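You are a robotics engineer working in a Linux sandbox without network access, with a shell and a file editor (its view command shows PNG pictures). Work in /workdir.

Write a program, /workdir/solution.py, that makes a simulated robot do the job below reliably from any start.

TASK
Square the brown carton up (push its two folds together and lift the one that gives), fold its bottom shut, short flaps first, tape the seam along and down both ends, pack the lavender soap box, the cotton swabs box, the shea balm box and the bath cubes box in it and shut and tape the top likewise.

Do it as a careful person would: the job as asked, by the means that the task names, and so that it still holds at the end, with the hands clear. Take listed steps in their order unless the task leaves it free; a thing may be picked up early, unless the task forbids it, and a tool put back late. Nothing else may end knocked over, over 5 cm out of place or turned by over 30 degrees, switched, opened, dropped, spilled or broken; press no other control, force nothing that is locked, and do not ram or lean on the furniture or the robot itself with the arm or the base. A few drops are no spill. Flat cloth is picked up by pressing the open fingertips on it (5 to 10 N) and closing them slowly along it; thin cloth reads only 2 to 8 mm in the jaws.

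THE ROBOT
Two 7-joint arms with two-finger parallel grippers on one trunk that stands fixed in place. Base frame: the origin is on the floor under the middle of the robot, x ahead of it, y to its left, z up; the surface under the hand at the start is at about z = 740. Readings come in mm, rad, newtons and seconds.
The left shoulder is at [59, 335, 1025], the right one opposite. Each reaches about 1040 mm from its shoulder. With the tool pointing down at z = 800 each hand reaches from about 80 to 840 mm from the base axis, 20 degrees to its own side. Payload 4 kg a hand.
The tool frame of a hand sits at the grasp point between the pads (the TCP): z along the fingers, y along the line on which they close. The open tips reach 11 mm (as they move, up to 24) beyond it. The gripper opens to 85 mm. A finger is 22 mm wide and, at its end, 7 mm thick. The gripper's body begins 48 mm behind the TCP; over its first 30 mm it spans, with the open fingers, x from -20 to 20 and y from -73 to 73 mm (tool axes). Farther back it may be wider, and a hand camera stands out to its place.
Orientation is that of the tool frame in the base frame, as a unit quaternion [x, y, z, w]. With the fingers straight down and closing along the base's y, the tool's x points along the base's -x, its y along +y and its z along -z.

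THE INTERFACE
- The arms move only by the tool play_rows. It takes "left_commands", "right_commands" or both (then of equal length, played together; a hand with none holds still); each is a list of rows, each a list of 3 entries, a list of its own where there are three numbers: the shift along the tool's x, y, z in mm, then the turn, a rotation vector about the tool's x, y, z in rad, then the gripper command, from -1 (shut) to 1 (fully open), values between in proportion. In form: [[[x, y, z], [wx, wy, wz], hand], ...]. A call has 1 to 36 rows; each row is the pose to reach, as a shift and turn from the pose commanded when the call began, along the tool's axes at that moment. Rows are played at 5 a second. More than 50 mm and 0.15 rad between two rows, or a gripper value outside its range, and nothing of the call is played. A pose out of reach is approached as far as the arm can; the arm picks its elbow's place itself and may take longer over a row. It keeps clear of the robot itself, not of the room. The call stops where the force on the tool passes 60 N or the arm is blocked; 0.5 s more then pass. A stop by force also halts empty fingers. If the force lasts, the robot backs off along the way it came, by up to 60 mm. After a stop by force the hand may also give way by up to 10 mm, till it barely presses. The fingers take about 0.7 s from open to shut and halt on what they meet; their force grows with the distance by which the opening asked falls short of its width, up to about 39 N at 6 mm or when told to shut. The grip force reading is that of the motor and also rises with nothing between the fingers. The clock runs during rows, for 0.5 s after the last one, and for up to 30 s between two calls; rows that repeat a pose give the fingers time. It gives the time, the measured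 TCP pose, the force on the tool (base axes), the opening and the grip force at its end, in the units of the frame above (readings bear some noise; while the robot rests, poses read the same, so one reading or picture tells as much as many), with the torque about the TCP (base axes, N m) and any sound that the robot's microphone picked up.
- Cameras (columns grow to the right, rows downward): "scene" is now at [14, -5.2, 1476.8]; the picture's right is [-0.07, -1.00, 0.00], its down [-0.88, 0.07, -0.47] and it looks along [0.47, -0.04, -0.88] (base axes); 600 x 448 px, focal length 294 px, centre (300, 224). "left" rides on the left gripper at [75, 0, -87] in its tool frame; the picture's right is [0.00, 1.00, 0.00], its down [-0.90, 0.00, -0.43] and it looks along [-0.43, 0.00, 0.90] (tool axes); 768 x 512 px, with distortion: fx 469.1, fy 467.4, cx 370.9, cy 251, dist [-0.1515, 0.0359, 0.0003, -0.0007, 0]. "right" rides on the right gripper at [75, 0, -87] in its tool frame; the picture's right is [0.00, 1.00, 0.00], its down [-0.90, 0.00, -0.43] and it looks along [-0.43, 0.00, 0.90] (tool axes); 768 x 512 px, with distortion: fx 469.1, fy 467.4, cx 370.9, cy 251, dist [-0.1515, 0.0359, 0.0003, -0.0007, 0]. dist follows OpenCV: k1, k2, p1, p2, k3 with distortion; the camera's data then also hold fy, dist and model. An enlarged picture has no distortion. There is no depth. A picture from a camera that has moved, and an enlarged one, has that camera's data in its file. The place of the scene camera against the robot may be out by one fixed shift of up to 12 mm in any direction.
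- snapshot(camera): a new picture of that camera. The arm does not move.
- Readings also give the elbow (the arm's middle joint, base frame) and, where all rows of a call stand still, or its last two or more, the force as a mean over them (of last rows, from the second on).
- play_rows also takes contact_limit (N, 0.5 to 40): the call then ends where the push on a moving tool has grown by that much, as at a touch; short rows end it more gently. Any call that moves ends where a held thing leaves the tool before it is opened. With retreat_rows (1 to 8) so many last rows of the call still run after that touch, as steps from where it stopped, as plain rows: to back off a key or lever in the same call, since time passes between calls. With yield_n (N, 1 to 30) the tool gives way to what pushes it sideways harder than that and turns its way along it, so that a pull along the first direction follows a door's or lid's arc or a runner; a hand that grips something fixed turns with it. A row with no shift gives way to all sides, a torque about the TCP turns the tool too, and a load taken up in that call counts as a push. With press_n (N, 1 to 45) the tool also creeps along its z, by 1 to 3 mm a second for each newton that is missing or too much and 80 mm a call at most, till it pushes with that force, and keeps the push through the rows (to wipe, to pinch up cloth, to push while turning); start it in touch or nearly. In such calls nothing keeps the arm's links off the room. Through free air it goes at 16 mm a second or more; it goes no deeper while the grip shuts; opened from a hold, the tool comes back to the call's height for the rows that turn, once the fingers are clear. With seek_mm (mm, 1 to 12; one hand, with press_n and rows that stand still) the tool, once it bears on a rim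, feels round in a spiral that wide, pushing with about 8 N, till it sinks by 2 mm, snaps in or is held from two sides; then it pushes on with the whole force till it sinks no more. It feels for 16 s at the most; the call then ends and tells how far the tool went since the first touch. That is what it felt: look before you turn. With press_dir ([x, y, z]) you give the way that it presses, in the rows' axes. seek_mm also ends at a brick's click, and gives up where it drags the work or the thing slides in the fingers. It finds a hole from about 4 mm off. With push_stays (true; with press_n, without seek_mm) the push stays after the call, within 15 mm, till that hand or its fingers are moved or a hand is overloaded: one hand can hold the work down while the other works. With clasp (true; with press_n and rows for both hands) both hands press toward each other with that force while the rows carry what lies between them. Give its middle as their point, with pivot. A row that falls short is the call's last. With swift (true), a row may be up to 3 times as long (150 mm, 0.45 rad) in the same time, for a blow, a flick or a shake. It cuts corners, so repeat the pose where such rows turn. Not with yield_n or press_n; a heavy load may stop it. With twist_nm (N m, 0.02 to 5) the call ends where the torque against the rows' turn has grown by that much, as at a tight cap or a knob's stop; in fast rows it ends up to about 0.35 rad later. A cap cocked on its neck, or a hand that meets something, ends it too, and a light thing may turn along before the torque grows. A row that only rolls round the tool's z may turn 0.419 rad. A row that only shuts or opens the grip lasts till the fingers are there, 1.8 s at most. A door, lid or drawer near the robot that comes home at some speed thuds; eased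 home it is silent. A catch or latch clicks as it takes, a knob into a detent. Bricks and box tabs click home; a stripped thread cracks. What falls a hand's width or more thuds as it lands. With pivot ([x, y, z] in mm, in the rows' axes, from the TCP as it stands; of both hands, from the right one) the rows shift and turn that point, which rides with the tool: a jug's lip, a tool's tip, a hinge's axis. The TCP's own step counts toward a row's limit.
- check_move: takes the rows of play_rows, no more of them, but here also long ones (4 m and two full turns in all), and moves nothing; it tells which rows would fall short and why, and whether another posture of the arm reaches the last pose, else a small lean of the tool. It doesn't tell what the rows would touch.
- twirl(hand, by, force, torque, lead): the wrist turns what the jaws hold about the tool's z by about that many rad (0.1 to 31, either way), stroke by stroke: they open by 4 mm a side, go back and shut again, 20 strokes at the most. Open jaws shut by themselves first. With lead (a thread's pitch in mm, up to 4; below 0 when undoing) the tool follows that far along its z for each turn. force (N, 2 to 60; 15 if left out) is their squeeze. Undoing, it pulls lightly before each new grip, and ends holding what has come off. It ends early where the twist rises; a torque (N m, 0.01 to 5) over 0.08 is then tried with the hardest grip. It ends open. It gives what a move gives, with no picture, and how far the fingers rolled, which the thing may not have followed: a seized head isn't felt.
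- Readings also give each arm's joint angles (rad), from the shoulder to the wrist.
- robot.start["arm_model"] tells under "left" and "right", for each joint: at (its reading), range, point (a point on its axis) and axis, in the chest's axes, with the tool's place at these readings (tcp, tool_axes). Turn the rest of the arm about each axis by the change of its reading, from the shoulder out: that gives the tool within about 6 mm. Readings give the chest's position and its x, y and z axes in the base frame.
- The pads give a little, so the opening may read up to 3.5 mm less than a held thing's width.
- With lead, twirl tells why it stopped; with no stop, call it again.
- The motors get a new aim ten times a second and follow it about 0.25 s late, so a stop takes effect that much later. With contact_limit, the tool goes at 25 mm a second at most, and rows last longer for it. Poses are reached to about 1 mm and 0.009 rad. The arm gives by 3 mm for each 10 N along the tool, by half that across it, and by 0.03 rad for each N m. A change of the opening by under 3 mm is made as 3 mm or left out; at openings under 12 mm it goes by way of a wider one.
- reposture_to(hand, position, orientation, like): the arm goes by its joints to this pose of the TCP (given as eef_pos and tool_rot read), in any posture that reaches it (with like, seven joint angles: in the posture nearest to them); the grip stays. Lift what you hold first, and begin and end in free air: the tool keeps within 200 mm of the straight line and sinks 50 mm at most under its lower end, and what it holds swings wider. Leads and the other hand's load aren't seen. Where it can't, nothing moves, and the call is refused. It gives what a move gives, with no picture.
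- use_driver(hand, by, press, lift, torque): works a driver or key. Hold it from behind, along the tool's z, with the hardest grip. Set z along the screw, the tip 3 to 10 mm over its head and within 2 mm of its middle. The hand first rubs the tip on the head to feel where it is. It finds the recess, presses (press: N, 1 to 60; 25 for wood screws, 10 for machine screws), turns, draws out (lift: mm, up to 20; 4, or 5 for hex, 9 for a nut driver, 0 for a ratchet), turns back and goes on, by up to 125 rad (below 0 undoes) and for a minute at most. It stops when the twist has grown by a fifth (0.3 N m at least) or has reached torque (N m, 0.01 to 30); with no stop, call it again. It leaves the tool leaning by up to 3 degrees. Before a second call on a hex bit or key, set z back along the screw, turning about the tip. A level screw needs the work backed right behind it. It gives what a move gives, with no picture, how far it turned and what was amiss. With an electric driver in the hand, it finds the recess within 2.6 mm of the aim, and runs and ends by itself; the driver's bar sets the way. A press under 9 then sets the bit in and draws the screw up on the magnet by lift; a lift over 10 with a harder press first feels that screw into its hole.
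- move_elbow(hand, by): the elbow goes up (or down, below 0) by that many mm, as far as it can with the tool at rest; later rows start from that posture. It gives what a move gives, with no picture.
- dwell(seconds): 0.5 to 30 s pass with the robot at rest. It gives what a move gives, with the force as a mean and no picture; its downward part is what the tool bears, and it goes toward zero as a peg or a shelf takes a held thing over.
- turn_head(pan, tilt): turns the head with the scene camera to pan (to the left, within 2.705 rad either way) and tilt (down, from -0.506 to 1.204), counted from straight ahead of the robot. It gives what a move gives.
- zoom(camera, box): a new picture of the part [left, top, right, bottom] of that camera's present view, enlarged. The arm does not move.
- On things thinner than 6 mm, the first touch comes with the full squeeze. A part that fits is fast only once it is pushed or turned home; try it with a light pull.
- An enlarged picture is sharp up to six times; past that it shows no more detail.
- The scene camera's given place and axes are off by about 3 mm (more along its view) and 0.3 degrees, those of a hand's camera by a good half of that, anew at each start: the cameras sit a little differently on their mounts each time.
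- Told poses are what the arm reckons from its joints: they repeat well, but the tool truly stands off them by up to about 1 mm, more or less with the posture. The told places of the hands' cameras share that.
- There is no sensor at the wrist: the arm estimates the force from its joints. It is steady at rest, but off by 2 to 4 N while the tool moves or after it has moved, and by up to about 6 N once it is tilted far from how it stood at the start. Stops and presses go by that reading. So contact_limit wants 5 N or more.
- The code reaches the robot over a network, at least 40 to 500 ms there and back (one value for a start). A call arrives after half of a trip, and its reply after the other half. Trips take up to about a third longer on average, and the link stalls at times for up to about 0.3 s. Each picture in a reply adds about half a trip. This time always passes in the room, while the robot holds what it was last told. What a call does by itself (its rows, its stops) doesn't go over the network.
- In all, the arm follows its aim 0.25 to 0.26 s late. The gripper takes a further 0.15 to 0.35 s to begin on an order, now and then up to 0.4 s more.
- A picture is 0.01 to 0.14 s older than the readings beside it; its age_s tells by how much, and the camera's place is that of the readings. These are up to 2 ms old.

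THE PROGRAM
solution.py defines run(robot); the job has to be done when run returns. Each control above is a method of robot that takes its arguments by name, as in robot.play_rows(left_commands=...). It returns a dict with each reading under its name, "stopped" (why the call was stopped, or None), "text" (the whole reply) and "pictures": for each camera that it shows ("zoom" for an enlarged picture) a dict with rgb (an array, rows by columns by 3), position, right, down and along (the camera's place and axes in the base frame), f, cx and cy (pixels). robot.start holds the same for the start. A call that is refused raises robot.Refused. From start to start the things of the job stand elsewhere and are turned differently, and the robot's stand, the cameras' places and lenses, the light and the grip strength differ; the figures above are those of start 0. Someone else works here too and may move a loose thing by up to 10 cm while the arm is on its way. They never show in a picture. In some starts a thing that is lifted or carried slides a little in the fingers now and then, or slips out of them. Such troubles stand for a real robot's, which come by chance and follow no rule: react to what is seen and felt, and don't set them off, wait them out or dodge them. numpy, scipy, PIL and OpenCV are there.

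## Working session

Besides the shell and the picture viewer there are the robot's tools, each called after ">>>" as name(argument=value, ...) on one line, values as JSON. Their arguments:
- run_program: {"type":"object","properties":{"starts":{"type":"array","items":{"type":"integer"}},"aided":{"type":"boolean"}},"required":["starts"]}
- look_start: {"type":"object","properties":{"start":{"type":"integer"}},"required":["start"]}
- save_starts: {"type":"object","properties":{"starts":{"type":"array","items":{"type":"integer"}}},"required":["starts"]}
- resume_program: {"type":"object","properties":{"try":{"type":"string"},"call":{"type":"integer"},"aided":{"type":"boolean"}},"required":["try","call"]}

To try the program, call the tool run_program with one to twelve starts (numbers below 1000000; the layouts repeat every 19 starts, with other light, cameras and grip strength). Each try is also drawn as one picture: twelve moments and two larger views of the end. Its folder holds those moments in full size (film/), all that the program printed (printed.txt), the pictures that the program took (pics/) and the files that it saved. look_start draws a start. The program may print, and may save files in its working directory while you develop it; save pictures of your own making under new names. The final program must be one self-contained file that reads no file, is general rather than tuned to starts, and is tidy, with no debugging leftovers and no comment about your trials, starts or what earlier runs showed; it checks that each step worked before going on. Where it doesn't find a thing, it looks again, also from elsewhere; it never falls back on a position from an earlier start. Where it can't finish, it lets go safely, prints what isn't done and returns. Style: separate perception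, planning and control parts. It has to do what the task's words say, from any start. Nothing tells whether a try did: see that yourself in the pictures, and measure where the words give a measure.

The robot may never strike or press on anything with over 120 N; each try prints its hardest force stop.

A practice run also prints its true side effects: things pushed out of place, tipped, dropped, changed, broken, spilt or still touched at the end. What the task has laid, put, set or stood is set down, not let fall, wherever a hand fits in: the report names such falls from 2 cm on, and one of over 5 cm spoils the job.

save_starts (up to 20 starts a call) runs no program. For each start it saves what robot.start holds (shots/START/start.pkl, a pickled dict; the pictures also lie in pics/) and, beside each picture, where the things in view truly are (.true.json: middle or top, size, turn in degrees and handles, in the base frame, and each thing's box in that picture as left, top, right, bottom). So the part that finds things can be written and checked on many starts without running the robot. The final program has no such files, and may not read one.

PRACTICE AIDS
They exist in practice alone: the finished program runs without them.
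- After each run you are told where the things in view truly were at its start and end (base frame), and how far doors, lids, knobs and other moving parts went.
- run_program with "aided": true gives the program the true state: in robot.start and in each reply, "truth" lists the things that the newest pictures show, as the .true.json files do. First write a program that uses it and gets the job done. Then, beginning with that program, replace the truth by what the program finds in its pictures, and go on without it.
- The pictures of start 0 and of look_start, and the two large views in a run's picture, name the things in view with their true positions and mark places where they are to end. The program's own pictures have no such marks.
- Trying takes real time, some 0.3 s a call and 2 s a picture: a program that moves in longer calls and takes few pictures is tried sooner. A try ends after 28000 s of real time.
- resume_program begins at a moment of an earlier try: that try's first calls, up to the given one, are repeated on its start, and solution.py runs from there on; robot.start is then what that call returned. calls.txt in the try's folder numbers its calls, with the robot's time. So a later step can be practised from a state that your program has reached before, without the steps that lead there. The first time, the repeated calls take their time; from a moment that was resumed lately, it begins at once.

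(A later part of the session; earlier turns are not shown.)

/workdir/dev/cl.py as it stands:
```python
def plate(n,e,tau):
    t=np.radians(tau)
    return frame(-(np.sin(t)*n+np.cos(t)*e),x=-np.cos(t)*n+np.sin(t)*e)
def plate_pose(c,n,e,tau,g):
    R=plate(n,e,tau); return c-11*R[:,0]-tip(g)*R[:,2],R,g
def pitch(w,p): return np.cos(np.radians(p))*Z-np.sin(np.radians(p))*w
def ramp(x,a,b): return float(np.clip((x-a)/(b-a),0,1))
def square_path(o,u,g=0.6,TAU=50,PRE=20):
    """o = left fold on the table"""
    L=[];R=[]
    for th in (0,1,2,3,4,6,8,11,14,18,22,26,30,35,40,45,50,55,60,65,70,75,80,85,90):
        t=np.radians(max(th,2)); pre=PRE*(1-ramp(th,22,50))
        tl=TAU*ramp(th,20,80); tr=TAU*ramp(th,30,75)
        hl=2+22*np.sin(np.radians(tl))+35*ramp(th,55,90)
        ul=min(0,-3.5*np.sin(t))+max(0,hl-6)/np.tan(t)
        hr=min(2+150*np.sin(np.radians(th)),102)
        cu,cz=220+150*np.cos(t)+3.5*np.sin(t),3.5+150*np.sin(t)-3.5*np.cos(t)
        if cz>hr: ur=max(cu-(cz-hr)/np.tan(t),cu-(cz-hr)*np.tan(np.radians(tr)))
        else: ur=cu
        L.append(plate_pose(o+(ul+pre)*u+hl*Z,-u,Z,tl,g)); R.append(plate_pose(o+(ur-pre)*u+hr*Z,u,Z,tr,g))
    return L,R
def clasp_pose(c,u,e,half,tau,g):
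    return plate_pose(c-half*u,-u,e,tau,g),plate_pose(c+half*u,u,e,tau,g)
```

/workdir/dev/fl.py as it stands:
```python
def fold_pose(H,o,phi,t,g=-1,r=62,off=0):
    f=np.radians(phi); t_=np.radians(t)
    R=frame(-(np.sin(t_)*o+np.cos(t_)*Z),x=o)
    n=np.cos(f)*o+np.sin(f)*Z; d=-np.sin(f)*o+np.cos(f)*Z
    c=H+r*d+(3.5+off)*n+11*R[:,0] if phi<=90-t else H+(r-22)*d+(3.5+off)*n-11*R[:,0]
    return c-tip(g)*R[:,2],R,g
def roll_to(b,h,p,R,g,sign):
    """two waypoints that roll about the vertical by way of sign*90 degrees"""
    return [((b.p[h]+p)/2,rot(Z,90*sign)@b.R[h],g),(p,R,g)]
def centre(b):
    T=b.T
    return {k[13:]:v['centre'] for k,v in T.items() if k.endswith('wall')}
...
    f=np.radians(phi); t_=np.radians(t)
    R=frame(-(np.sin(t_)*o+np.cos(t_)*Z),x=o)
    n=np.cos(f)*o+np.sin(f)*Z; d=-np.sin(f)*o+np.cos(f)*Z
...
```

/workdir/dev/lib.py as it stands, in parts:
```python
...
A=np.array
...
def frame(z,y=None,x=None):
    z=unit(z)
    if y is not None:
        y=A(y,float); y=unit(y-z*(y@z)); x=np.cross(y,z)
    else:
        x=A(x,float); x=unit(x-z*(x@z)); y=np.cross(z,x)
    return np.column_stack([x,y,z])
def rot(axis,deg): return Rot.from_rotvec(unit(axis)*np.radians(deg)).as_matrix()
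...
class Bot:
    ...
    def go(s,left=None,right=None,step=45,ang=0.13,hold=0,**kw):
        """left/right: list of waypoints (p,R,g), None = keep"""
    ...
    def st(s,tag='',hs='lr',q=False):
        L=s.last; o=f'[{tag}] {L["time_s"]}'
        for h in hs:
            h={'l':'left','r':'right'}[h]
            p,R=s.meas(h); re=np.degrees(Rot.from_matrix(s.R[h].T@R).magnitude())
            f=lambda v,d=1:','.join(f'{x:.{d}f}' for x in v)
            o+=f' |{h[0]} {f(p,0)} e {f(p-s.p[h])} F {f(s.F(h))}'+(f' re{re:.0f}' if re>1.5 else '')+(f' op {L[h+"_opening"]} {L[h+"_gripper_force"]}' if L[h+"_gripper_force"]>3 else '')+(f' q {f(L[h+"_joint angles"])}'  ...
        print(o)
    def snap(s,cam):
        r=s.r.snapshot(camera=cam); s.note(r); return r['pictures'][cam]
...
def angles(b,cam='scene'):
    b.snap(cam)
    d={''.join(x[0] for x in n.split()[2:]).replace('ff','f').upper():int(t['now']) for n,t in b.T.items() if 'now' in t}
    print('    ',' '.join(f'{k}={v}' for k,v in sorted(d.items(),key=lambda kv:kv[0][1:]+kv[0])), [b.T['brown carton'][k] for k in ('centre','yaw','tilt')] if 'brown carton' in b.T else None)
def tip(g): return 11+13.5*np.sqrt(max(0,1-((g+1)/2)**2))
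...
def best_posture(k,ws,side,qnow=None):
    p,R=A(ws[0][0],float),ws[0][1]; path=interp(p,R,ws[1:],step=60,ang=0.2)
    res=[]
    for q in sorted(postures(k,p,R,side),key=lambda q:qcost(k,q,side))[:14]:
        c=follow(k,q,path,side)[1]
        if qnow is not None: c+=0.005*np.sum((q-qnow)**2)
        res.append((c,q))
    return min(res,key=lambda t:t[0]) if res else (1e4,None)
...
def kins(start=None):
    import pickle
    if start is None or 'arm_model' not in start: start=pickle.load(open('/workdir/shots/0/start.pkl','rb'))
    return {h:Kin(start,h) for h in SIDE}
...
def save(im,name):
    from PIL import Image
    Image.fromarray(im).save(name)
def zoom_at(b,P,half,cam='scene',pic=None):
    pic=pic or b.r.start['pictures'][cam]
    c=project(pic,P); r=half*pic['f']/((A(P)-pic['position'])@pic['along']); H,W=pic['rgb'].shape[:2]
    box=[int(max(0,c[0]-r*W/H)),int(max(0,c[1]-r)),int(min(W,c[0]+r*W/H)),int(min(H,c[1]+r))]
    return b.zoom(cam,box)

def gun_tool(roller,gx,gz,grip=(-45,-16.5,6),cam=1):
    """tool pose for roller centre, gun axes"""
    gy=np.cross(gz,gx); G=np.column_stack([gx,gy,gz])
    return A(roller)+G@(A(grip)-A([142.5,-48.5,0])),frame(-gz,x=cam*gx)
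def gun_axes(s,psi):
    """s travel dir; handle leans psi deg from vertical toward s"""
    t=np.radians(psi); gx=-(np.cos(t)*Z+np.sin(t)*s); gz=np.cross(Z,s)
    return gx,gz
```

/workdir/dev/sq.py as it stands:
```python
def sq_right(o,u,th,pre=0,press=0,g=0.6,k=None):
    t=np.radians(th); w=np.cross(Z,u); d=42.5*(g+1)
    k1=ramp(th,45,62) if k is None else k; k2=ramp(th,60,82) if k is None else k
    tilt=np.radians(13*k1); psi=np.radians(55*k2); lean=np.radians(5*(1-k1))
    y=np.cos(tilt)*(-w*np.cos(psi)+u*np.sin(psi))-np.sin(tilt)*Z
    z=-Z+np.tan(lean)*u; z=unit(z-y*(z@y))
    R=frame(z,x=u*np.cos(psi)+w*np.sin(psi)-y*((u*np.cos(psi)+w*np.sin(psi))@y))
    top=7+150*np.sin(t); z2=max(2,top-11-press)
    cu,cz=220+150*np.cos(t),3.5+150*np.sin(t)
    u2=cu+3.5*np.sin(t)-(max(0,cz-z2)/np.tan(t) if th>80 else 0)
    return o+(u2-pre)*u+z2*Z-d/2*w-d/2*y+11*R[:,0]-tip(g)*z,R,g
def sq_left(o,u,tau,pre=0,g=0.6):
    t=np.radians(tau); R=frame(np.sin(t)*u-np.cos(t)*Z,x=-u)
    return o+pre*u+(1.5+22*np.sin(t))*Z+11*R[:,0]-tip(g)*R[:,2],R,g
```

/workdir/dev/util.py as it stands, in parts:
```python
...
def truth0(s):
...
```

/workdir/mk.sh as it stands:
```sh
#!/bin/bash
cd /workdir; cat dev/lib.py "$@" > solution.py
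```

>>> resume_program(try="runs/030_start0", call=53, aided=true)

```text
start 0: the program ran to its end; ended at 160 s after 18 calls; force stops 0; side effects: none; picture: runs/031_start0/film.png
truly, at the start (base frame, mm): brown carton middle [529.0, -145.0, 742.0], turned -95.0 degrees; lavender soap box middle [592.0, 80.0, 761.0], turned 34.0 degrees; brown carton inside top [484.0, -141.0, 818.0], turned -95.0 degrees; cotton swabs box middle [592.0, 238.0, 764.0], turned 34.0 degrees; shea balm box middle [666.0, 131.0, 764.0], turned 34.0 degrees; bath cubes box middle [518.0, 187.0, 762.0], turned 34.0 degrees; grey goods tray middle [592.0, 159.0, 746.0], turned 34.0 degrees; brown carton left wall middle [532.0, -110.0, 748.0], turned to 2.0 degrees (shut 90.0, open 0.0); brown carton back wall middle [515.0, -294.0, 751.0], turned to 178.0 degrees (shut 90.0, open 0.0); brown carton front bottom flap middle [440.0, -136.0, 742.0], turned to 0.0 degrees (shut 90.0, open 0.0); brown carton left bottom flap middle [448.0, -102.0, 748.0], turned to 0.0 degrees (shut 90.0, open 0.0); brown carton back bottom flap middle [426.0, -286.0, 751.0], turned to 0.0 degrees (shut 90.0, open 0.0); brown carton front top flap middle [617.0, -153.0, 742.0], turned to 0.0 degrees (shut 90.0, open 0.0); brown carton left top flap middle [617.0, -118.0, 748.0], turned to 0.0 degrees (shut 90.0, open 0.0); brown carton back top flap middle [603.0, -303.0, 751.0], turned to 0.0 degrees (shut 90.0, open 0.0); carton leaflet middle [877.0, -251.0, 873.0], turned -92.0 degrees
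truly, at the end (base frame, mm): brown carton middle [481.0, -169.0, 866.0], turned 0.0 degrees; lavender soap box middle [592.0, 80.0, 761.0], turned 34.0 degrees; brown carton inside top [481.0, -92.0, 911.0], turned 0.0 degrees; cotton swabs box middle [592.0, 238.0, 764.0], turned 34.0 degrees; shea balm box middle [666.0, 131.0, 764.0], turned 34.0 degrees; bath cubes box middle [518.0, 187.0, 762.0], turned 34.0 degrees; brown carton back bottom flap middle [487.0, -16.0, 955.0], turned to 0.9 degrees (shut 90.0, open 0.0); brown carton front bottom flap middle [481.0, -168.0, 955.0], turned to 1.2 degrees (shut 90.0, open 0.0); brown carton right bottom flap middle [560.0, -91.0, 926.0], turned to 70.8 degrees (shut 90.0, open 0.0); brown carton left bottom flap middle [408.0, -93.0, 925.0], turned to 71.5 degrees (shut 90.0, open 0.0); brown carton back wall middle [487.0, -16.0, 866.0], turned to 92.1 degrees (shut 90.0, open 0.0); brown carton right wall middle [596.0, -93.0, 866.0], turned to 87.9 degrees (shut 90.0, open 0.0); brown carton left wall middle [372.0, -92.0, 866.0], turned to 87.9 degrees (shut 90.0, open 0.0); brown carton back top flap middle [487.0, -16.0, 778.0], turned to 0.9 degrees (shut 90.0, open 0.0); brown carton left top flap middle [372.0, -92.0, 782.0], turned to -0.0 degrees (shut 90.0, open 0.0); brown carton right top flap middle [596.0, -93.0, 782.0], turned to -0.0 degrees (shut 90.0, open 0.0)
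truly, parts that move: brown carton left wall turns from 90 (shut) to 0 (open) degrees: 2 at the start, 2 to 88.6 on the way, 87.9 at the end; brown carton back wall turns from 90 (shut) to 0 (open) degrees: 178 at the start, 91.4 to 178 on the way, 92.1 at the end; brown carton front bottom flap turns from 90 (shut) to 0 (open) degrees: 0 at the start, -0.3 to 7.3 on the way, 1.2 at the end; brown carton left bottom flap turns from 90 (shut) to 0 (open) degrees: 0 at the start, 0 to 98.3 on the way, 71.5 at the end; brown carton back bottom flap turns from 90 (shut) to 0 (open) degrees: 0 at the start, -0.4 to 0.9 on the way, 0.9 at the end; brown carton front top flap turns from 90 (shut) to 0 (open) degrees: 0 at the start, -0.7 to 1.3 on the way, 0.2 at the end; brown carton left top flap turns from 90 (shut) to 0 (open) degrees: 0 at the start, 0 to 0 on the way, -0 at the end; brown carton back top flap turns from 90 (shut) to 0 (open) degrees: 0 at the start, 0 to 5.4 on the way, 0.9 at the end
state restored 130.0_480.7_-226.8.pkl [ 130.   480.8 -226.7]
[] 134.0 |l 484,-17,1057 e 0.4,-0.7,-1.4 F -1.3,1.6,-1.2 q 0.5,0.6,-0.3,1.0,0.2,1.6,-2.4 |r 483,-273,988 e -0.3,0.1,-0.3 F 1.6,-1.2,-1.0 q -0.5,0.5,-0.2,1.7,-0.7,1.3,-1.0
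[hold] 138.3 |l 485,-117,917 e 1.4,-0.4,-1.2 F 0.3,-0.3,2.9 |r 483,-274,988 e -0.4,-0.2,-0.0 F 1.1,-1.5,-1.7
     BBF=0 FBF=0 LBF=98 RBF=98 BTF=0 FTF=1 RTF=0 BW=92 LW=87 RW=87 [[480.0, -228.0, 866.0], 0.0, 90]
[20] 141.1 |l 484,-117,917 e 1.0,-0.3,-1.2 F -0.4,1.1,3.1 |r 483,-233,987 e -0.2,-1.2,1.2 F 1.7,-4.4,1.4
     BBF=0 FBF=7 LBF=98 RBF=98 BTF=5 FTF=1 LTF=0 RTF=0 BW=92 LW=87 RW=87 [[481.0, -217.0, 867.0], 0.0, 90]
[45] 143.6 |l 485,-117,917 e 1.1,-0.3,-1.2 F -0.4,1.3,2.7 |r 483,-209,973 e -0.3,-0.4,0.2 F 1.1,-5.2,1.6
     BBF=0 FBF=5 LBF=97 RBF=98 BTF=3 FTF=0 RTF=0 BW=92 LW=87 RW=87 [[480.0, -189.0, 866.0], 0.0, 90]
[92] 146.1 |l 485,-117,917 e 1.1,-0.5,-1.1 F 0.0,0.5,2.4 |r 483,-194,943 e -0.6,-0.2,-0.2 F 2.0,-2.5,-0.1
     BBF=0 FBF=2 LBF=97 RBF=98 BTF=2 FTF=0 RTF=0 BW=92 LW=87 RW=87 [[481.0, -170.0, 866.0], 0.0, 90]
     BBF=0 FBF=1 LBF=79 RBF=70 FTF=0 LTF=0 RTF=0 BW=92 LW=87 RW=87 [[481.0, -169.0, 866.0], 0.0, 90]
[both] 154.8 |l 484,-110,942 e 0.3,-0.6,-1.4 F -1.0,0.9,1.3 |r 483,-193,943 e -0.4,0.0,-0.0 F 1.1,-0.9,-0.5
     BBF=0 FBF=1 LBF=71 RBF=70 BTF=0 FTF=0 RTF=0 BW=92 LW=87 RW=87 [[481.0, -169.0, 866.0], 0.0, 90]
     BBF=0 FBF=1 LBF=71 RBF=70 BTF=0 FTF=0 LTF=0 BW=92 LW=87 RW=87 [[481.0, -169.0, 866.0], 0.0, 90]
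{'back wall': [487.0, -16.0, 866.0], 'left wall': [372.0, -92.0, 866.0], 'right wall': [596.0, -93.0, 866.0]}
```

```bash
cd /workdir
cat >> dev/fl.py <<'E'
def edge_pose(H,o,phi,t,g=0,pre=0,lead=0):
    f=np.radians(phi); t_=np.radians(t)
    R=frame(-(np.sin(t_)*o+np.cos(t_)*Z),x=o)
    n=np.cos(f)*o+np.sin(f)*Z; d=-np.sin(f)*o+np.cos(f)*Z
    c=H+76*d+3.5*n+lead*R[:,0] if phi<=90-t else H+(65-lead)*d+3.5*n-11*R[:,0]
    return c-tip(g)*R[:,2]-pre*Z,R,g
E
cat > dev/e16.py <<'E'
def run(robot):
    b=Bot(robot)
    C=A([483.5,-151.5,917.]); u=X; w=Y
    fp=lambda s,phi,**k: edge_pose(C+s*75*w,s*w,phi,35,**k)
    H=C+w*35+Z*tip(1); RH=frame(-Z,x=w)
    r=fp(-1,0,pre=-15)
    b.go(left=[(H+Z*130+w*100,RH,1)],right=[(r[0]+Z*60,r[1],r[2]),r])
    b.go(left=[(H+Z*130,),(H+Z*40,)]); b.go(left=(H-Z*6,),step=8,hold=2); b.st('hold'); angles(b)
    b.go(right=fp(-1,0,pre=4),step=4,hold=2); b.st('on'); angles(b)
    last=0
    for pk in (20,45,90):
        ph=np.linspace(last,pk,6); last=pk
        b.go(right=[fp(-1,f,pre=4*ramp(f,80,50)) for f in ph],step=6,hold=2); b.st(pk); angles(b)
        if b.last['stopped']: return
    b.go(left=(H+Z*110,),step=20); angles(b)
    l=fp(1,0,pre=-15)
    b.go(left=[(l[0]+Z*60,l[1],l[2]),l]); b.go(left=fp(1,0,pre=4),step=4)
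    b.go(left=[fp(1,f,pre=4*ramp(f,80,50),lead=15*ramp(f,55,80)) for f in np.linspace(0,90,14)],right=fp(-1,90,lead=15),step=6,hold=2); b.st('both'); angles(b)
    ph=np.linspace(90,25,12)
    b.go(left=[fp(1,f,lead=15*ramp(f,30,80)) for f in ph],right=[fp(-1,f,lead=15*ramp(f,30,80)) for f in ph],step=8,hold=2)
    b.go(left=(b.p['left']+Z*60+w*80,),right=(b.p['right']+Z*60-w*80,)); angles(b); print(centre(b))
E
./mk.sh dev/cl.py dev/sq.py dev/fl.py dev/e16.py
```

```text
(no output)
```

>>> resume_program(try="runs/030_start0", call=53, aided=true)

```text
start 0: the program ran to its end; ended at 168 s after 21 calls; force stops 0; side effects: none; picture: runs/032_start0/film.png
truly, at the start (base frame, mm): brown carton middle [529.0, -145.0, 742.0], turned -95.0 degrees; lavender soap box middle [592.0, 80.0, 761.0], turned 34.0 degrees; brown carton inside top [484.0, -141.0, 818.0], turned -95.0 degrees; cotton swabs box middle [592.0, 238.0, 764.0], turned 34.0 degrees; shea balm box middle [666.0, 131.0, 764.0], turned 34.0 degrees; bath cubes box middle [518.0, 187.0, 762.0], turned 34.0 degrees; grey goods tray middle [592.0, 159.0, 746.0], turned 34.0 degrees; brown carton left wall middle [532.0, -110.0, 748.0], turned to 2.0 degrees (shut 90.0, open 0.0); brown carton back wall middle [515.0, -294.0, 751.0], turned to 178.0 degrees (shut 90.0, open 0.0); brown carton front bottom flap middle [440.0, -136.0, 742.0], turned to 0.0 degrees (shut 90.0, open 0.0); brown carton left bottom flap middle [448.0, -102.0, 748.0], turned to 0.0 degrees (shut 90.0, open 0.0); brown carton back bottom flap middle [426.0, -286.0, 751.0], turned to 0.0 degrees (shut 90.0, open 0.0); brown carton front top flap middle [617.0, -153.0, 742.0], turned to 0.0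 degrees (shut 90.0, open 0.0); brown carton left top flap middle [617.0, -118.0, 748.0], turned to 0.0 degrees (shut 90.0, open 0.0); brown carton back top flap middle [603.0, -303.0, 751.0], turned to 0.0 degrees (shut 90.0, open 0.0); carton leaflet middle [877.0, -251.0, 873.0], turned -92.0 degrees
truly, at the end (base frame, mm): brown carton middle [480.0, -240.0, 866.0], turned 0.0 degrees; lavender soap box middle [592.0, 80.0, 761.0], turned 34.0 degrees; brown carton inside top [480.0, -163.0, 911.0], turned 0.0 degrees; cotton swabs box middle [592.0, 238.0, 764.0], turned 34.0 degrees; shea balm box middle [666.0, 131.0, 764.0], turned 34.0 degrees; bath cubes box middle [518.0, 187.0, 762.0], turned 34.0 degrees; brown carton front bottom flap middle [480.0, -210.0, 941.0], turned to 51.1 degrees (shut 90.0, open 0.0); brown carton back bottom flap middle [487.0, -110.0, 947.0], turned to 39.2 degrees (shut 90.0, open 0.0); brown carton left bottom flap middle [410.0, -164.0, 914.0], turned to 88.7 degrees (shut 90.0, open 0.0); brown carton back wall middle [487.0, -86.0, 866.0], turned to 92.5 degrees (shut 90.0, open 0.0); brown carton right bottom flap middle [557.0, -161.0, 914.0], turned to 88.5 degrees (shut 90.0, open 0.0); brown carton left wall middle [372.0, -163.0, 866.0], turned to 87.5 degrees (shut 90.0, open 0.0); brown carton right wall middle [595.0, -163.0, 866.0], turned to 87.5 degrees (shut 90.0, open 0.0); brown carton front top flap middle [480.0, -238.0, 778.0], turned to 2.1 degrees (shut 90.0, open 0.0); brown carton back top flap middle [487.0, -87.0, 778.0], turned to 1.2 degrees (shut 90.0, open 0.0); brown carton left top flap middle [372.0, -163.0, 782.0], turned to -0.0 degrees (shut 90.0, open 0.0)
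truly, parts that move: brown carton left wall turns from 90 (shut) to 0 (open) degrees: 2 at the start, 2 to 87.5 on the way, 87.5 at the end; brown carton back wall turns from 90 (shut) to 0 (open) degrees: 178 at the start, 92.5 to 178 on the way, 92.5 at the end; brown carton front bottom flap turns from 90 (shut) to 0 (open) degrees: 0 at the start, -0.3 to 88 on the way, 51.1 at the end; brown carton left bottom flap turns from 90 (shut) to 0 (open) degrees: 0 at the start, 0 to 94.4 on the way, 88.7 at the end; brown carton back bottom flap turns from 90 (shut) to 0 (open) degrees: 0 at the start, 0 to 76 on the way, 39.2 at the end; brown carton front top flap turns from 90 (shut) to 0 (open) degrees: 0 at the start, -0.9 to 2.1 on the way, 2.1 at the end; brown carton left top flap turns from 90 (shut) to 0 (open) degrees: 0 at the start, 0 to 0 on the way, -0 at the end; brown carton back top flap turns from 90 (shut) to 0 (open) degrees: 0 at the start, 0 to 2.9 on the way, 1.2 at the end
state restored 130.0_480.7_-226.8.pkl [ 130.   480.8 -226.7]
[hold] 137.6 |l 484,-117,921 e 1.0,-0.6,-1.0 F -0.9,0.8,2.2 |r 483,-243,1026 e -0.4,-0.4,-0.3 F 0.1,-0.9,-0.7
     BBF=0 FBF=0 LBF=94 RBF=94 BTF=0 FTF=1 RTF=0 BW=92 LW=87 RW=87 [[480.0, -228.0, 866.0], 0.0, 90]
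[on] 139.8 |l 484,-117,921 e 0.9,-0.6,-0.9 F -0.7,1.0,2.0 |r 483,-243,1010 e -0.5,-0.2,2.9 F -0.3,-0.5,7.2
     BBF=0 FBF=0 LBF=94 RBF=94 BTF=0 FTF=1 RTF=0 BW=92 LW=87 RW=87 [[480.0, -228.0, 866.0], 0.0, 90]
[20] 142.2 |l 484,-116,921 e 0.6,0.1,-0.8 F -0.8,2.3,2.5 |r 483,-219,1008 e -0.2,-2.0,3.4 F -1.1,-3.3,9.0
     BBF=0 FBF=16 LBF=94 RBF=94 BTF=2 FTF=0 RTF=0 BW=92 LW=87 RW=87 [[480.0, -226.0, 866.0], 0.0, 90]
[45] 145.7 |l 484,-117,921 e 0.6,-0.2,-0.9 F -0.9,1.0,2.5 |r 484,-189,991 e 0.2,-0.7,2.8 F 1.3,-2.2,6.2
     BBF=0 FBF=43 LBF=94 RBF=94 BTF=2 FTF=0 RTF=0 BW=92 LW=87 RW=87 [[481.0, -226.0, 866.0], 0.0, 90]
[90] 149.1 |l 484,-117,921 e 0.6,-0.2,-1.0 F -1.0,1.2,2.5 |r 484,-167,947 e 0.2,-1.2,1.2 F 1.3,-1.4,6.6
     BBF=0 FBF=86 LBF=94 RBF=94 BTF=2 LTF=0 RTF=0 BW=92 LW=87 RW=87 [[481.0, -226.0, 866.0], 0.0, 90]
     BBF=0 FBF=86 LBF=89 RBF=89 BTF=2 LTF=0 RTF=0 BW=92 LW=87 RW=87 [[481.0, -226.0, 866.0], 0.0, 90]
[both] 162.2 |l 484,-126,954 e 0.7,-3.3,8.4 F -1.8,-0.6,15.2 |r 483,-180,945 e -0.4,0.1,-0.2 F 1.4,0.1,-0.3
     BBF=76 FBF=88 LBF=89 RBF=89 BTF=1 LTF=0 RTF=0 BW=92 LW=87 RW=87 [[480.0, -239.0, 866.0], 0.0, 90]
     BBF=39 FBF=51 LBF=88 RBF=88 BTF=1 FTF=2 LTF=0 BW=92 LW=87 RW=87 [[480.0, -240.0, 866.0], 0.0, 90]
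{'back wall': [487.0, -86.0, 866.0], 'left wall': [372.0, -163.0, 866.0], 'right wall': [595.0, -163.0, 866.0]}
```

```bash
cd /workdir; tail -1 runs/032_start0/calls.txt; grep -l "gun" dev/e*.py; cat dev/e4.py | cut -c1-260; cat dev/util.py; python3 -c "
exec(open('dev/util.py').read())
T=truth0(0); print(T['red tape gun'])"
```

```text
74 167.4 s snapshot
dev/e5.py
dev/e6.py
def run(robot):
    b=Bot(robot); cam=robot.start['pictures']['scene']
    b.go(left=(A([400,450,1100.]),frame(-Z,x=[-1,-1,0])))
    p=A([520,0,980.]); ims=[]
    mid=p-Y*80; d=unit(mid-cam['position'])
    for g,side in ((1,0),(-1,0),(-1,1),(-1,2)):
        zt=unit(Y-d*(Y@d))
        R=frame(zt,x=d) if side==0 else frame(zt,y=-d) if side==1 else frame(zt,x=-d)
        transit(b,'right',[(p,R)],g); b.go(right=(p,R,g),hold=4); b.st(q=True)
        pic=zoom_at(b,mid,150)
        pm,Rm=b.meas('right')
        xr=(-220,40); yr=(-130,130)
        im=ortho(pic,pm,-Rm[:,2]*-1,Rm[:,1] if side!=1 else Rm[:,0],xr,yr,0.36)
        im=(255*(im/255.)**0.6).astype(np.uint8)
        ims.append(grid(im,xr,yr,0.36))
    save(np.vstack([np.hstack(ims[:2]),np.hstack(ims[2:])]),'/workdir/v/a.png')
exec(open('/workdir/dev/lib.py').read())
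from PIL import Image
import glob,pickle,cv2
def load(f):
    d=json.load(open(f.replace('.png','.json'))); d={k:(A(v) if isinstance(v,list) else v) for k,v in d.items()}
    d['rgb']=A(Image.open(f).convert('RGB')); return d
def ray(pic,uv):
    uv=A(uv,float).reshape(-1,1,2)
    K=A([[pic['f'],0,pic['cx']],[0,pic.get('fy',pic['f']),pic['cy']],[0,0,1]])
    n=cv2.undistortPointsIter(uv,K,A(pic.get('dist',[0]*5),float),None,None,(3,30,1e-9))[:,0]
    return n[:,:1]*pic['right']+n[:,1:]*pic['down']+pic['along']
def truth0(s):
    T={}
    for c in ('left','right','scene'):
        T.update({t['name']:t for t in json.load(open(f'/workdir/shots/{s}/pics/000_{c}.true.json'))['things']})
    if 'brown carton' not in T:
        l=A(T['brown carton left wall']['centre']); k=A(T['brown carton back wall']['centre']); u=unit((k-l)*[1,1,0])
        T['brown carton']=dict(centre=(l+35*u).round().tolist(),yaw=round(np.degrees(np.arctan2(u[1],u[0]))))
    return TTraceback (most recent call last):
  File "<string>", line 3, in <module>
    T=truth0(0); print(T['red tape gun'])
                       ~^^^^^^^^^^^^^^^^
KeyError: 'red tape gun'
```

```bash
cd /workdir; cat dev/e6.py | cut -c1-200 | head -5; grep -h -o "red tape gun[^;]*" runs/01[0-5]*/printed.txt | head; grep -h "'red tape gun'" runs/01[0-7]*/printed.txt | cut -c1-400 | head -3; python3 -c "
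exec(open('dev/util.py').read())
for s in range(19):
    T=truth0(s); g=T.get('red tape gun'); print(s,g and (g['centre'],g['yaw']))"; ls runs/015_start0; cat runs/015_start0/calls.txt | tr '\n' ' '
```

```text
def run(robot):
    b=Bot(robot)
    tgt=A([530,-110,770.])
    p,R=look_pose(tgt,[-0.3,-0.7,-0.6],330,Z)
    b.go(left=[(b.p['left']+Z*80,),(p,R)]); b.st('look',q=True)
red tape gun', 'centre': [545.0, -559.0, 769.0], 'size': [307.0, 125.0, 58.0], 'yaw': -2.0, 'tilt': 0, 'foot_top_z': [740.0, 798.0], 'handles': [[451.0, -574.0, 769.0]]}
red tape gun', 'centre': [545.0, -559.0, 769.0], 'size': [307.0, 125.0, 58.0], 'yaw': -2.0, 'tilt': 0, 'foot_top_z': [740.0, 798.0], 'handles': [[451.0, -574.0, 769.0]]}
red tape gun'])
red tape gun', 'centre': [545.0, -558.0, 1068.0], 'size': [307.0, 125.0, 58.0], 'yaw': -2.0, 'tilt': 0, 'foot_top_z': [1039.0, 1098.0], 'handles': [[451.0, -573.0, 1068.0]]}
red tape gun'))
red tape gun', 'centre': [471.0, -590.0, 769.0], 'size': [307.0, 125.0, 58.0], 'yaw': 13.0, 'tilt': 0, 'foot_top_z': [740.0, 798.0], 'handles': [[384.0, -628.0, 769.0]]} ['lavender soap box', 'cotton swabs box', 'shea balm box', 'bath cubes box', 'grey goods tray', 'red tape gun']
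red tape gun', 'centre': [598.0, -260.0, 1000.0], 'size': [307.0, 125.0, 58.0], 'yaw': 0.0, 'tilt': 90, 'foot_top_z': [834.0, 1166.0], 'handles': [[550.0, -260.0, 1082.0]]}
red tape gun', 'centre': [474.0, -260.0, 915.0], 'size': [307.0, 125.0, 58.0], 'yaw': 0.0, 'tilt': 90, 'foot_top_z': [749.0, 1080.0], 'handles': [[424.0, -260.0, 996.0]]} ['lavender soap box', 'cotton swabs box', 'shea balm box', 'bath cubes box', 'red tape gun', 'grey goods tray']
{'name': 'red tape gun', 'centre': [545.0, -559.0, 769.0], 'size': [307.0, 125.0, 58.0], 'yaw': -2.0, 'tilt': 0, 'foot_top_z': [740.0, 798.0], 'handles': [[451.0, -574.0, 769.0]]}
{'name': 'red tape gun', 'centre': [545.0, -559.0, 769.0], 'size': [307.0, 125.0, 58.0], 'yaw': -2.0, 'tilt': 0, 'foot_top_z': [740.0, 798.0], 'handles': [[451.0, -574.0, 769.0]]}
dict_keys(['brown carton', 'lavender soap box', 'brown carton inside', 'cotton swabs box', 'shea balm box', 'bath cubes box', 'brown carton left wall', 'brown carton left bottom flap', 'brown carton front bottom flap', 'brown carton left top flap', 'brown carton front top flap', 'brown carton back wall', 'brown carton back bottom flap', 'brown carton back top flap', 'grey goods tray', 'red tape gu
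0 None
1 None
2 None
3 None
4 ([394.0, -576.0, 769.0], 7.0)
5 ([551.0, -559.0, 769.0], 10.0)
6 None
7 None
8 None
9 None
10 None
11 None
12 ([381.0, -550.0, 769.0], -3.0)
13 ([473.0, -555.0, 769.0], -1.0)
14 None
15 None
16 None
17 ([485.0, -652.0, 769.0], -15.0)
18 None
calls.txt
film
film.png
pics
printed.txt
solution.py
1 14.5 s reposture_to 2 15.3 s play_rows 3 16.7 s play_rows 4 18.7 s play_rows 5 26.1 s reposture_to 6 27.5 s play_rows 7 28.9 s play_rows 8 31.4 s play_rows 9 31.5 s snapshot 10 35.8 s play_rows 11 43.1 s play_rows 12 43.2 s snapshot 13 45.0 s play_rows 14 46.7 s play_rows 15 48.2 s play_rows 16 48.3 s snapshot 17 48.6 s zoom 18 50.7 s play_rows 19 52.8 s play_rows 20 54.8 s play_rows 21 56.8 s play_rows 22 58.9 s play_rows 23 60.4 s play_rows 24 68.6 s reposture_to 25 68.7 s snapshot 26 71.4 s play_rows 27 71.6 s snapshot 
```

```bash
cd /workdir; cat > dev/tp.py <<'E'
def gun_grasp(c,yaw):
    a=np.radians(yaw); gx=A([np.cos(a),np.sin(a),0]); gy=np.cross(Z,gx)
    return A([c[0],c[1],775.])-45*gx-16.5*gy,frame(-Z,x=gx)
def roller_pose(C,s,al,d,psi,pre):
    """C top centre; al: 0 start wall..90 top..180 end wall; d: signed run along the face"""
    a=np.radians(al); n=-np.cos(a)*s+np.sin(a)*Z; t=np.sin(a)*s+np.cos(a)*Z
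    base=C+(-113.5*s if al<90 else 113.5*s if al>90 else 0)
    return gun_tool(base+d*t+(12-pre)*n,*gun_axes(s,psi))+(-1,)
E
cat > dev/e17.py <<'E'
def run(robot):
    b=Bot(robot); b.mem['cam']=cam=b.snap('scene')
    C=A([483.5,-163,920.5]); s=-X
    p,R=gun_grasp((545,-559),-2)
    RH=frame(rot(Y,-20)@-Z,x=X); H=C+s*60+11*RH[:,0]*-1-tip(1)*RH[:,2]+22*RH[:,0]
    b.go(left=(H+Z*100,RH,1),right=[(p+Z*220,R,0.3),(p+Z*60,)])
    b.go(left=[(H+Z*40,)],right=(p,),step=12); b.go(left=(H-Z*6,),right=(p,None,-1),step=6,hold=3); b.st('held',q=True); angles(b)
    b.go(right=(p+Z*250,),step=30)
    rp=lambda *a: roller_pose(C,s,*a)
    a=rp(0,-55,-70,-25)
    b.go(right=[(a[0]+A([-60,-200,100]),rot(X,50)@R),(a[0]+A([0,-60,40]),a[1]),a],step=30,ang=0.1,hold=2); b.st('near',q=True)
    b.go(right=rp(0,-55,-70,3),step=4,hold=2); b.st('touch'); angles(b)
    b.go(right=rp(0,-28,-70,3),step=5,hold=2); b.st('up1')
    b.go(right=rp(0,0,-70,3),step=5,hold=2); b.st('up2')
    b.go(right=[rp(al,0,-70+al,2) for al in np.linspace(0,89.9,10)],step=30,ang=0.1,hold=2); b.st('corner'); angles(b)
    b.go(right=rp(90,-80,20,3),step=5,hold=2); b.st('top'); print(b.last['text'][:600])
    save(zoom_at(b,C+Z*30,150,pic=cam)['rgb'],'/workdir/v/a.png'); print([k for k in b.T if 'carton' not in k])
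E
./mk.sh dev/cl.py dev/sq.py dev/fl.py dev/tp.py dev/e17.py
```

```text
(no output)
```

>>> resume_program(try="runs/032_start0", call=74, aided=true)

```text
start 0: the program crashed; ended at 183 s after 8 calls; force stops 0; side effects: care carton back bottom is still touched; care carton front bottom is still touched; wp gun is still touched; picture: runs/033_start0/film.png
truly, at the start (base frame, mm): brown carton middle [529.0, -145.0, 742.0], turned -95.0 degrees; lavender soap box middle [592.0, 80.0, 761.0], turned 34.0 degrees; brown carton inside top [484.0, -141.0, 818.0], turned -95.0 degrees; cotton swabs box middle [592.0, 238.0, 764.0], turned 34.0 degrees; shea balm box middle [666.0, 131.0, 764.0], turned 34.0 degrees; bath cubes box middle [518.0, 187.0, 762.0], turned 34.0 degrees; grey goods tray middle [592.0, 159.0, 746.0], turned 34.0 degrees; brown carton left wall middle [532.0, -110.0, 748.0], turned to 2.0 degrees (shut 90.0, open 0.0); brown carton back wall middle [515.0, -294.0, 751.0], turned to 178.0 degrees (shut 90.0, open 0.0); brown carton front bottom flap middle [440.0, -136.0, 742.0], turned to 0.0 degrees (shut 90.0, open 0.0); brown carton left bottom flap middle [448.0, -102.0, 748.0], turned to 0.0 degrees (shut 90.0, open 0.0); brown carton back bottom flap middle [426.0, -286.0, 751.0], turned to 0.0 degrees (shut 90.0, open 0.0); brown carton front top flap middle [617.0, -153.0, 742.0], turned to 0.0 degrees (shut 90.0, open 0.0); brown carton left top flap middle [617.0, -118.0, 748.0], turned to 0.0 degrees (shut 90.0, open 0.0); brown carton back top flap middle [603.0, -303.0, 751.0], turned to 0.0 degrees (shut 90.0, open 0.0); carton leaflet middle [877.0, -251.0, 873.0], turned -92.0 degrees
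truly, at the end (base frame, mm): brown carton middle [480.0, -240.0, 866.0], turned 0.0 degrees; lavender soap box middle [592.0, 80.0, 761.0], turned 34.0 degrees; cotton swabs box middle [592.0, 238.0, 764.0], turned 34.0 degrees; shea balm box middle [666.0, 131.0, 764.0], turned 34.0 degrees; bath cubes box middle [518.0, 187.0, 762.0], turned 34.0 degrees; brown carton left bottom flap middle [410.0, -164.0, 914.0], turned to 89.5 degrees (shut 90.0, open 0.0); brown carton front bottom flap middle [480.0, -202.0, 922.0], turned to 82.2 degrees (shut 90.0, open 0.0); brown carton back bottom flap middle [487.0, -124.0, 922.0], turned to 82.7 degrees (shut 90.0, open 0.0); red tape gun middle [748.0, -397.0, 1010.0], turned -2.0 degrees; brown carton left wall middle [372.0, -163.0, 866.0], turned to 87.5 degrees (shut 90.0, open 0.0); brown carton back wall middle [487.0, -86.0, 866.0], turned to 92.5 degrees (shut 90.0, open 0.0); brown carton right bottom flap middle [557.0, -161.0, 914.0], turned to 89.5 degrees (shut 90.0, open 0.0); brown carton left top flap middle [372.0, -163.0, 782.0], turned to -0.0 degrees (shut 90.0, open 0.0); brown carton right wall middle [595.0, -163.0, 866.0], turned to 87.5 degrees (shut 90.0, open 0.0); brown carton back top flap middle [487.0, -87.0, 778.0], turned to 1.3 degrees (shut 90.0, open 0.0); brown carton right top flap middle [595.0, -163.0, 782.0], turned to -0.0 degrees (shut 90.0, open 0.0)
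truly, parts that move: brown carton left wall turns from 90 (shut) to 0 (open) degrees: 2 at the start, 2 to 87.5 on the way, 87.5 at the end; brown carton back wall turns from 90 (shut) to 0 (open) degrees: 178 at the start, 92.5 to 178 on the way, 92.5 at the end; brown carton front bottom flap turns from 90 (shut) to 0 (open) degrees: 0 at the start, -0.3 to 88 on the way, 82.2 at the end; brown carton left bottom flap turns from 90 (shut) to 0 (open) degrees: 0 at the start, 0 to 94.4 on the way, 89.5 at the end; brown carton back bottom flap turns from 90 (shut) to 0 (open) degrees: 0 at the start, 0 to 82.7 on the way, 82.7 at the end; brown carton front top flap turns from 90 (shut) to 0 (open) degrees: 0 at the start, -0.9 to 4.5 on the way, 2 at the end; brown carton left top flap turns from 90 (shut) to 0 (open) degrees: 0 at the start, 0 to 0 on the way, -0 at the end; brown carton back top flap turns from 90 (shut) to 0 (open) degrees: 0 at the start, 0 to 2.9 on the way, 1.3 at the end
state restored 167.2_484.1_-291.5.pkl [ 167.4  484.1 -291.1]
[held] 177.1 |l 431,-165,936 e 1.2,-1.8,7.8 F 0.2,1.2,13.2 op 87.5 5.0 q 0.8,0.8,-0.5,1.3,0.7,1.2,-1.5 |r 500,-574,775 e 0.1,0.0,0.2 F 0.0,0.3,0.6 op 22.0 39.5 q -0.6,0.8,-0.2,1.6,0.2,0.7,0.3
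     BBF=81 FBF=80 LBF=89 RBF=89 BTF=1 LTF=0 BW=92 LW=87 RW=87 [[480.0, -240.0, 866.0], 0.0, 90]
SHORT ['right hand out of reach, approached as far as the arm can: row 10 (row 10: joint 4, 6 at its end (1 is at the shoulder); short by 18.0 mm and 0.052 rad)']
Traceback (most recent call last):
  File "solution.py", line 305, in run
    b.go(right=[(a[0]+A([-60,-200,100]),rot(X,50)@R),(a[0]+A([0,-60,40]),a[1]),a],step=30,ang=0.1,hold=2); b.st('near',q=True)
    ~~~~^^^^^^^^^^^^^^^^^^^^^^^^^^^^^^^^^^^^^^^^^^^^^^^^^^^^^^^^^^^^^^^^^^^^^^^^^^^^^^^^^^^^^^^^^^^^^^^^^
  File "solution.py", line 75, in go
    return s.play(paths,**kw)
           ~~~~~~^^^^^^^^^^^^
  File "solution.py", line 44, in play
    s.last=s.r.play_rows(**a,**kw); s.n+=1
           ~~~~~~~~~~~~~^^^^^^^^^^
Refused: row 1 steps farther than a row can; nothing moved
```

```bash
cd /workdir; cat > dev/t.py <<'E'
exec(open('/workdir/dev/util.py').read()); exec(open('/workdir/dev/cl.py').read()); exec(open('/workdir/dev/tp.py').read())
import sys
from multiprocessing import Pool
K=kins()['right']
def gp(roller,s,psi,beta,gxo=-45):
    gx,gz=gun_axes(s,psi); gy=np.cross(gz,gx); G=np.column_stack([gx,gy,gz]); b=np.radians(beta)
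    return roller+G@(A([gxo,-16.5,0])-A([142.5,-48.5,0])),frame(-gz*np.cos(b)+gx*np.sin(b),x=gx*np.cos(b)+gz*np.sin(b))
def job(a):
    az,beta,cx,cy,top,ps=a
    s=rot(Z,az)@X; C=A([cx,cy,top])
    ws=[gp(C-s*145-Z*55,s,ps[0],beta),gp(C-s*125+Z*12,s,ps[0],beta),gp(C-s*110+Z*12,s,ps[1],beta),gp(C+s*115+Z*12,s,ps[1],beta),gp(C+s*125,s,ps[2],beta),gp(C+s*135-Z*60,s,ps[2],beta)]
    c,q=best_posture(K,ws,-1)
    return c
if __name__=='__main__':
    for ps in ((-30,20,60),(0,20,50)):
      for az in (180,150,120,90):
        J=[(az,be,cx,cy,920,ps) for be in (0,30,50) for cx,cy in ((400,-160),(480,-160),(440,-260))]
        with Pool(2) as P: r=P.map(job,J)
        print(ps,az,' | '.join(' '.join('%5.1f'%min(v,99) for v in r[i:i+3]) for i in (0,3,6)),flush=True)
E
time python3 dev/t.py
```

```text
(-30, 20, 60) 180  99.0  99.0   1.5 |  99.0  99.0  99.0 |  99.0  99.0  99.0
(-30, 20, 60) 150  99.0  99.0  99.0 |  99.0  99.0  99.0 |   5.6   5.5  99.0
(-30, 20, 60) 120  99.0  99.0  99.0 |   7.6   9.9   6.7 |  10.4   2.5   7.1
(-30, 20, 60) 90  99.0  99.0  99.0 |  99.0  16.4  36.1 |  18.7  22.3  13.0
(0, 20, 50) 180  99.0  99.0   1.2 |  99.0  99.0  99.0 |  99.0  99.0  99.0
(0, 20, 50) 150  99.0  99.0  99.0 |  99.0  99.0  99.0 |   3.6   3.4  99.0
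(0, 20, 50) 120  99.0  99.0  99.0 |   5.2   0.7  22.0 |   5.8   0.6   4.3
(0, 20, 50) 90  99.0  99.0  99.0 |  99.0  99.0  99.0 |   4.0   2.4   7.0
real	0m6.978s
user	0m12.291s
sys	0m0.144s
```

```bash
cd /workdir
cat > dev/e18.py <<'E'
def run(robot):
    b=Bot(robot)
    u=rot(Z,-1)@-Y; w=np.cross(Z,u); C=A([483.5,-174.5,917.])
    P=C-76.5*w+Z*58; R=frame(-Z,x=u)
    b.go(left=(A([480,80,1080.]),),right=[(P+Z*70,R,-0.2)])
    b.go(right=(P,),step=15); b.go(right=(P,None,-1),hold=4)
    C2=A([440,-260,917.])
    b.go(right=[(C+(C2-C)*a/91+rot(Z,a)@(P-C)+Z*1,rot(Z,a)@R) for a in np.linspace(0,91,20)],step=12,hold=2)
    b.go(right=(b.p['right'],None,-0.2),hold=3); b.go(right=(b.p['right']+Z*60,)); angles(b); cs=centre(b); print(cs)
    C=(A(cs['left wall'])+cs['right wall'])/2; C[2]=917; u=X; w=Y; b.mem['C']=C
    fp=lambda s,phi,**k: edge_pose(C+s*75*w,s*w,phi,35,**k)
    H=C+w*35+Z*tip(1); RH=frame(-Z,x=w)
    r=fp(-1,0,pre=-15)
    b.go(left=[(H+Z*130+w*100,RH,1)],right=[(r[0]+Z*60,r[1],r[2]),r])
    b.go(left=[(H+Z*130,),(H+Z*40,)]); b.go(left=(H-Z*6,),step=8,hold=2)
    b.go(right=fp(-1,0,pre=4),step=4,hold=2)
    b.go(right=[fp(-1,f,pre=4*ramp(f,80,50),lead=20*ramp(f,55,85)) for f in np.linspace(0,91,16)],step=6,hold=2); b.st('first'); angles(b)
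    b.go(left=(H+Z*110,),step=20)
    l=fp(1,0,pre=-15)
    b.go(left=[(l[0]+Z*60,l[1],l[2]),l]); b.go(left=fp(1,0,pre=4),step=4)
    b.go(left=[fp(1,f,pre=4*ramp(f,80,50),lead=10*ramp(f,55,80)) for f in np.linspace(0,91,16)],step=6,hold=2); b.st('both'); angles(b)
    ph=np.linspace(90,25,12)
    b.go(left=[fp(1,f,lead=20*ramp(f,30,80)) for f in ph],right=[fp(-1,f,lead=20*ramp(f,30,80)) for f in ph],step=8,hold=2)
    b.go(left=(b.p['left']+Z*60+w*80,),right=(b.p['right']+Z*60-w*80,)); angles(b); cs=centre(b); print(cs)
    C=(A(cs['left wall'])+cs['right wall'])/2; C[2]=920.5; s=-X; b.mem['C']=C; b.mem['cam']=b.snap('scene')
    p,R=gun_grasp((545,-559),-2)
    RH=frame(rot(Y,-20)@-Z,x=X); H=lambda g:C+s*60+11*RH[:,0]-tip(g)*RH[:,2]
    b.go(left=(H(1)+Z*100,RH,0.7),right=[(p+Z*220,R,0.3),(p+Z*60,)])
    b.go(left=[(H(.7)+Z*40,)],right=(p,),step=12); b.go(left=(H(.7)-Z*10,),right=(p,None,-1),step=6,hold=3); b.st('held',q=True); angles(b)
    b.go(right=(p+Z*250,),step=30)
    rp=lambda *a: roller_pose(C,s,*a)
    a=rp(0,-55,-45,-15)
    b.go(right=[(a[0]+A([-60,-100,100]),rot(X,50)@R),(a[0]+A([0,-60,40]),a[1]),a],step=30,ang=0.1,hold=2); b.st('near',q=True)
E
./mk.sh dev/cl.py dev/sq.py dev/fl.py dev/tp.py dev/e18.py
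```

```text
(no output)
```

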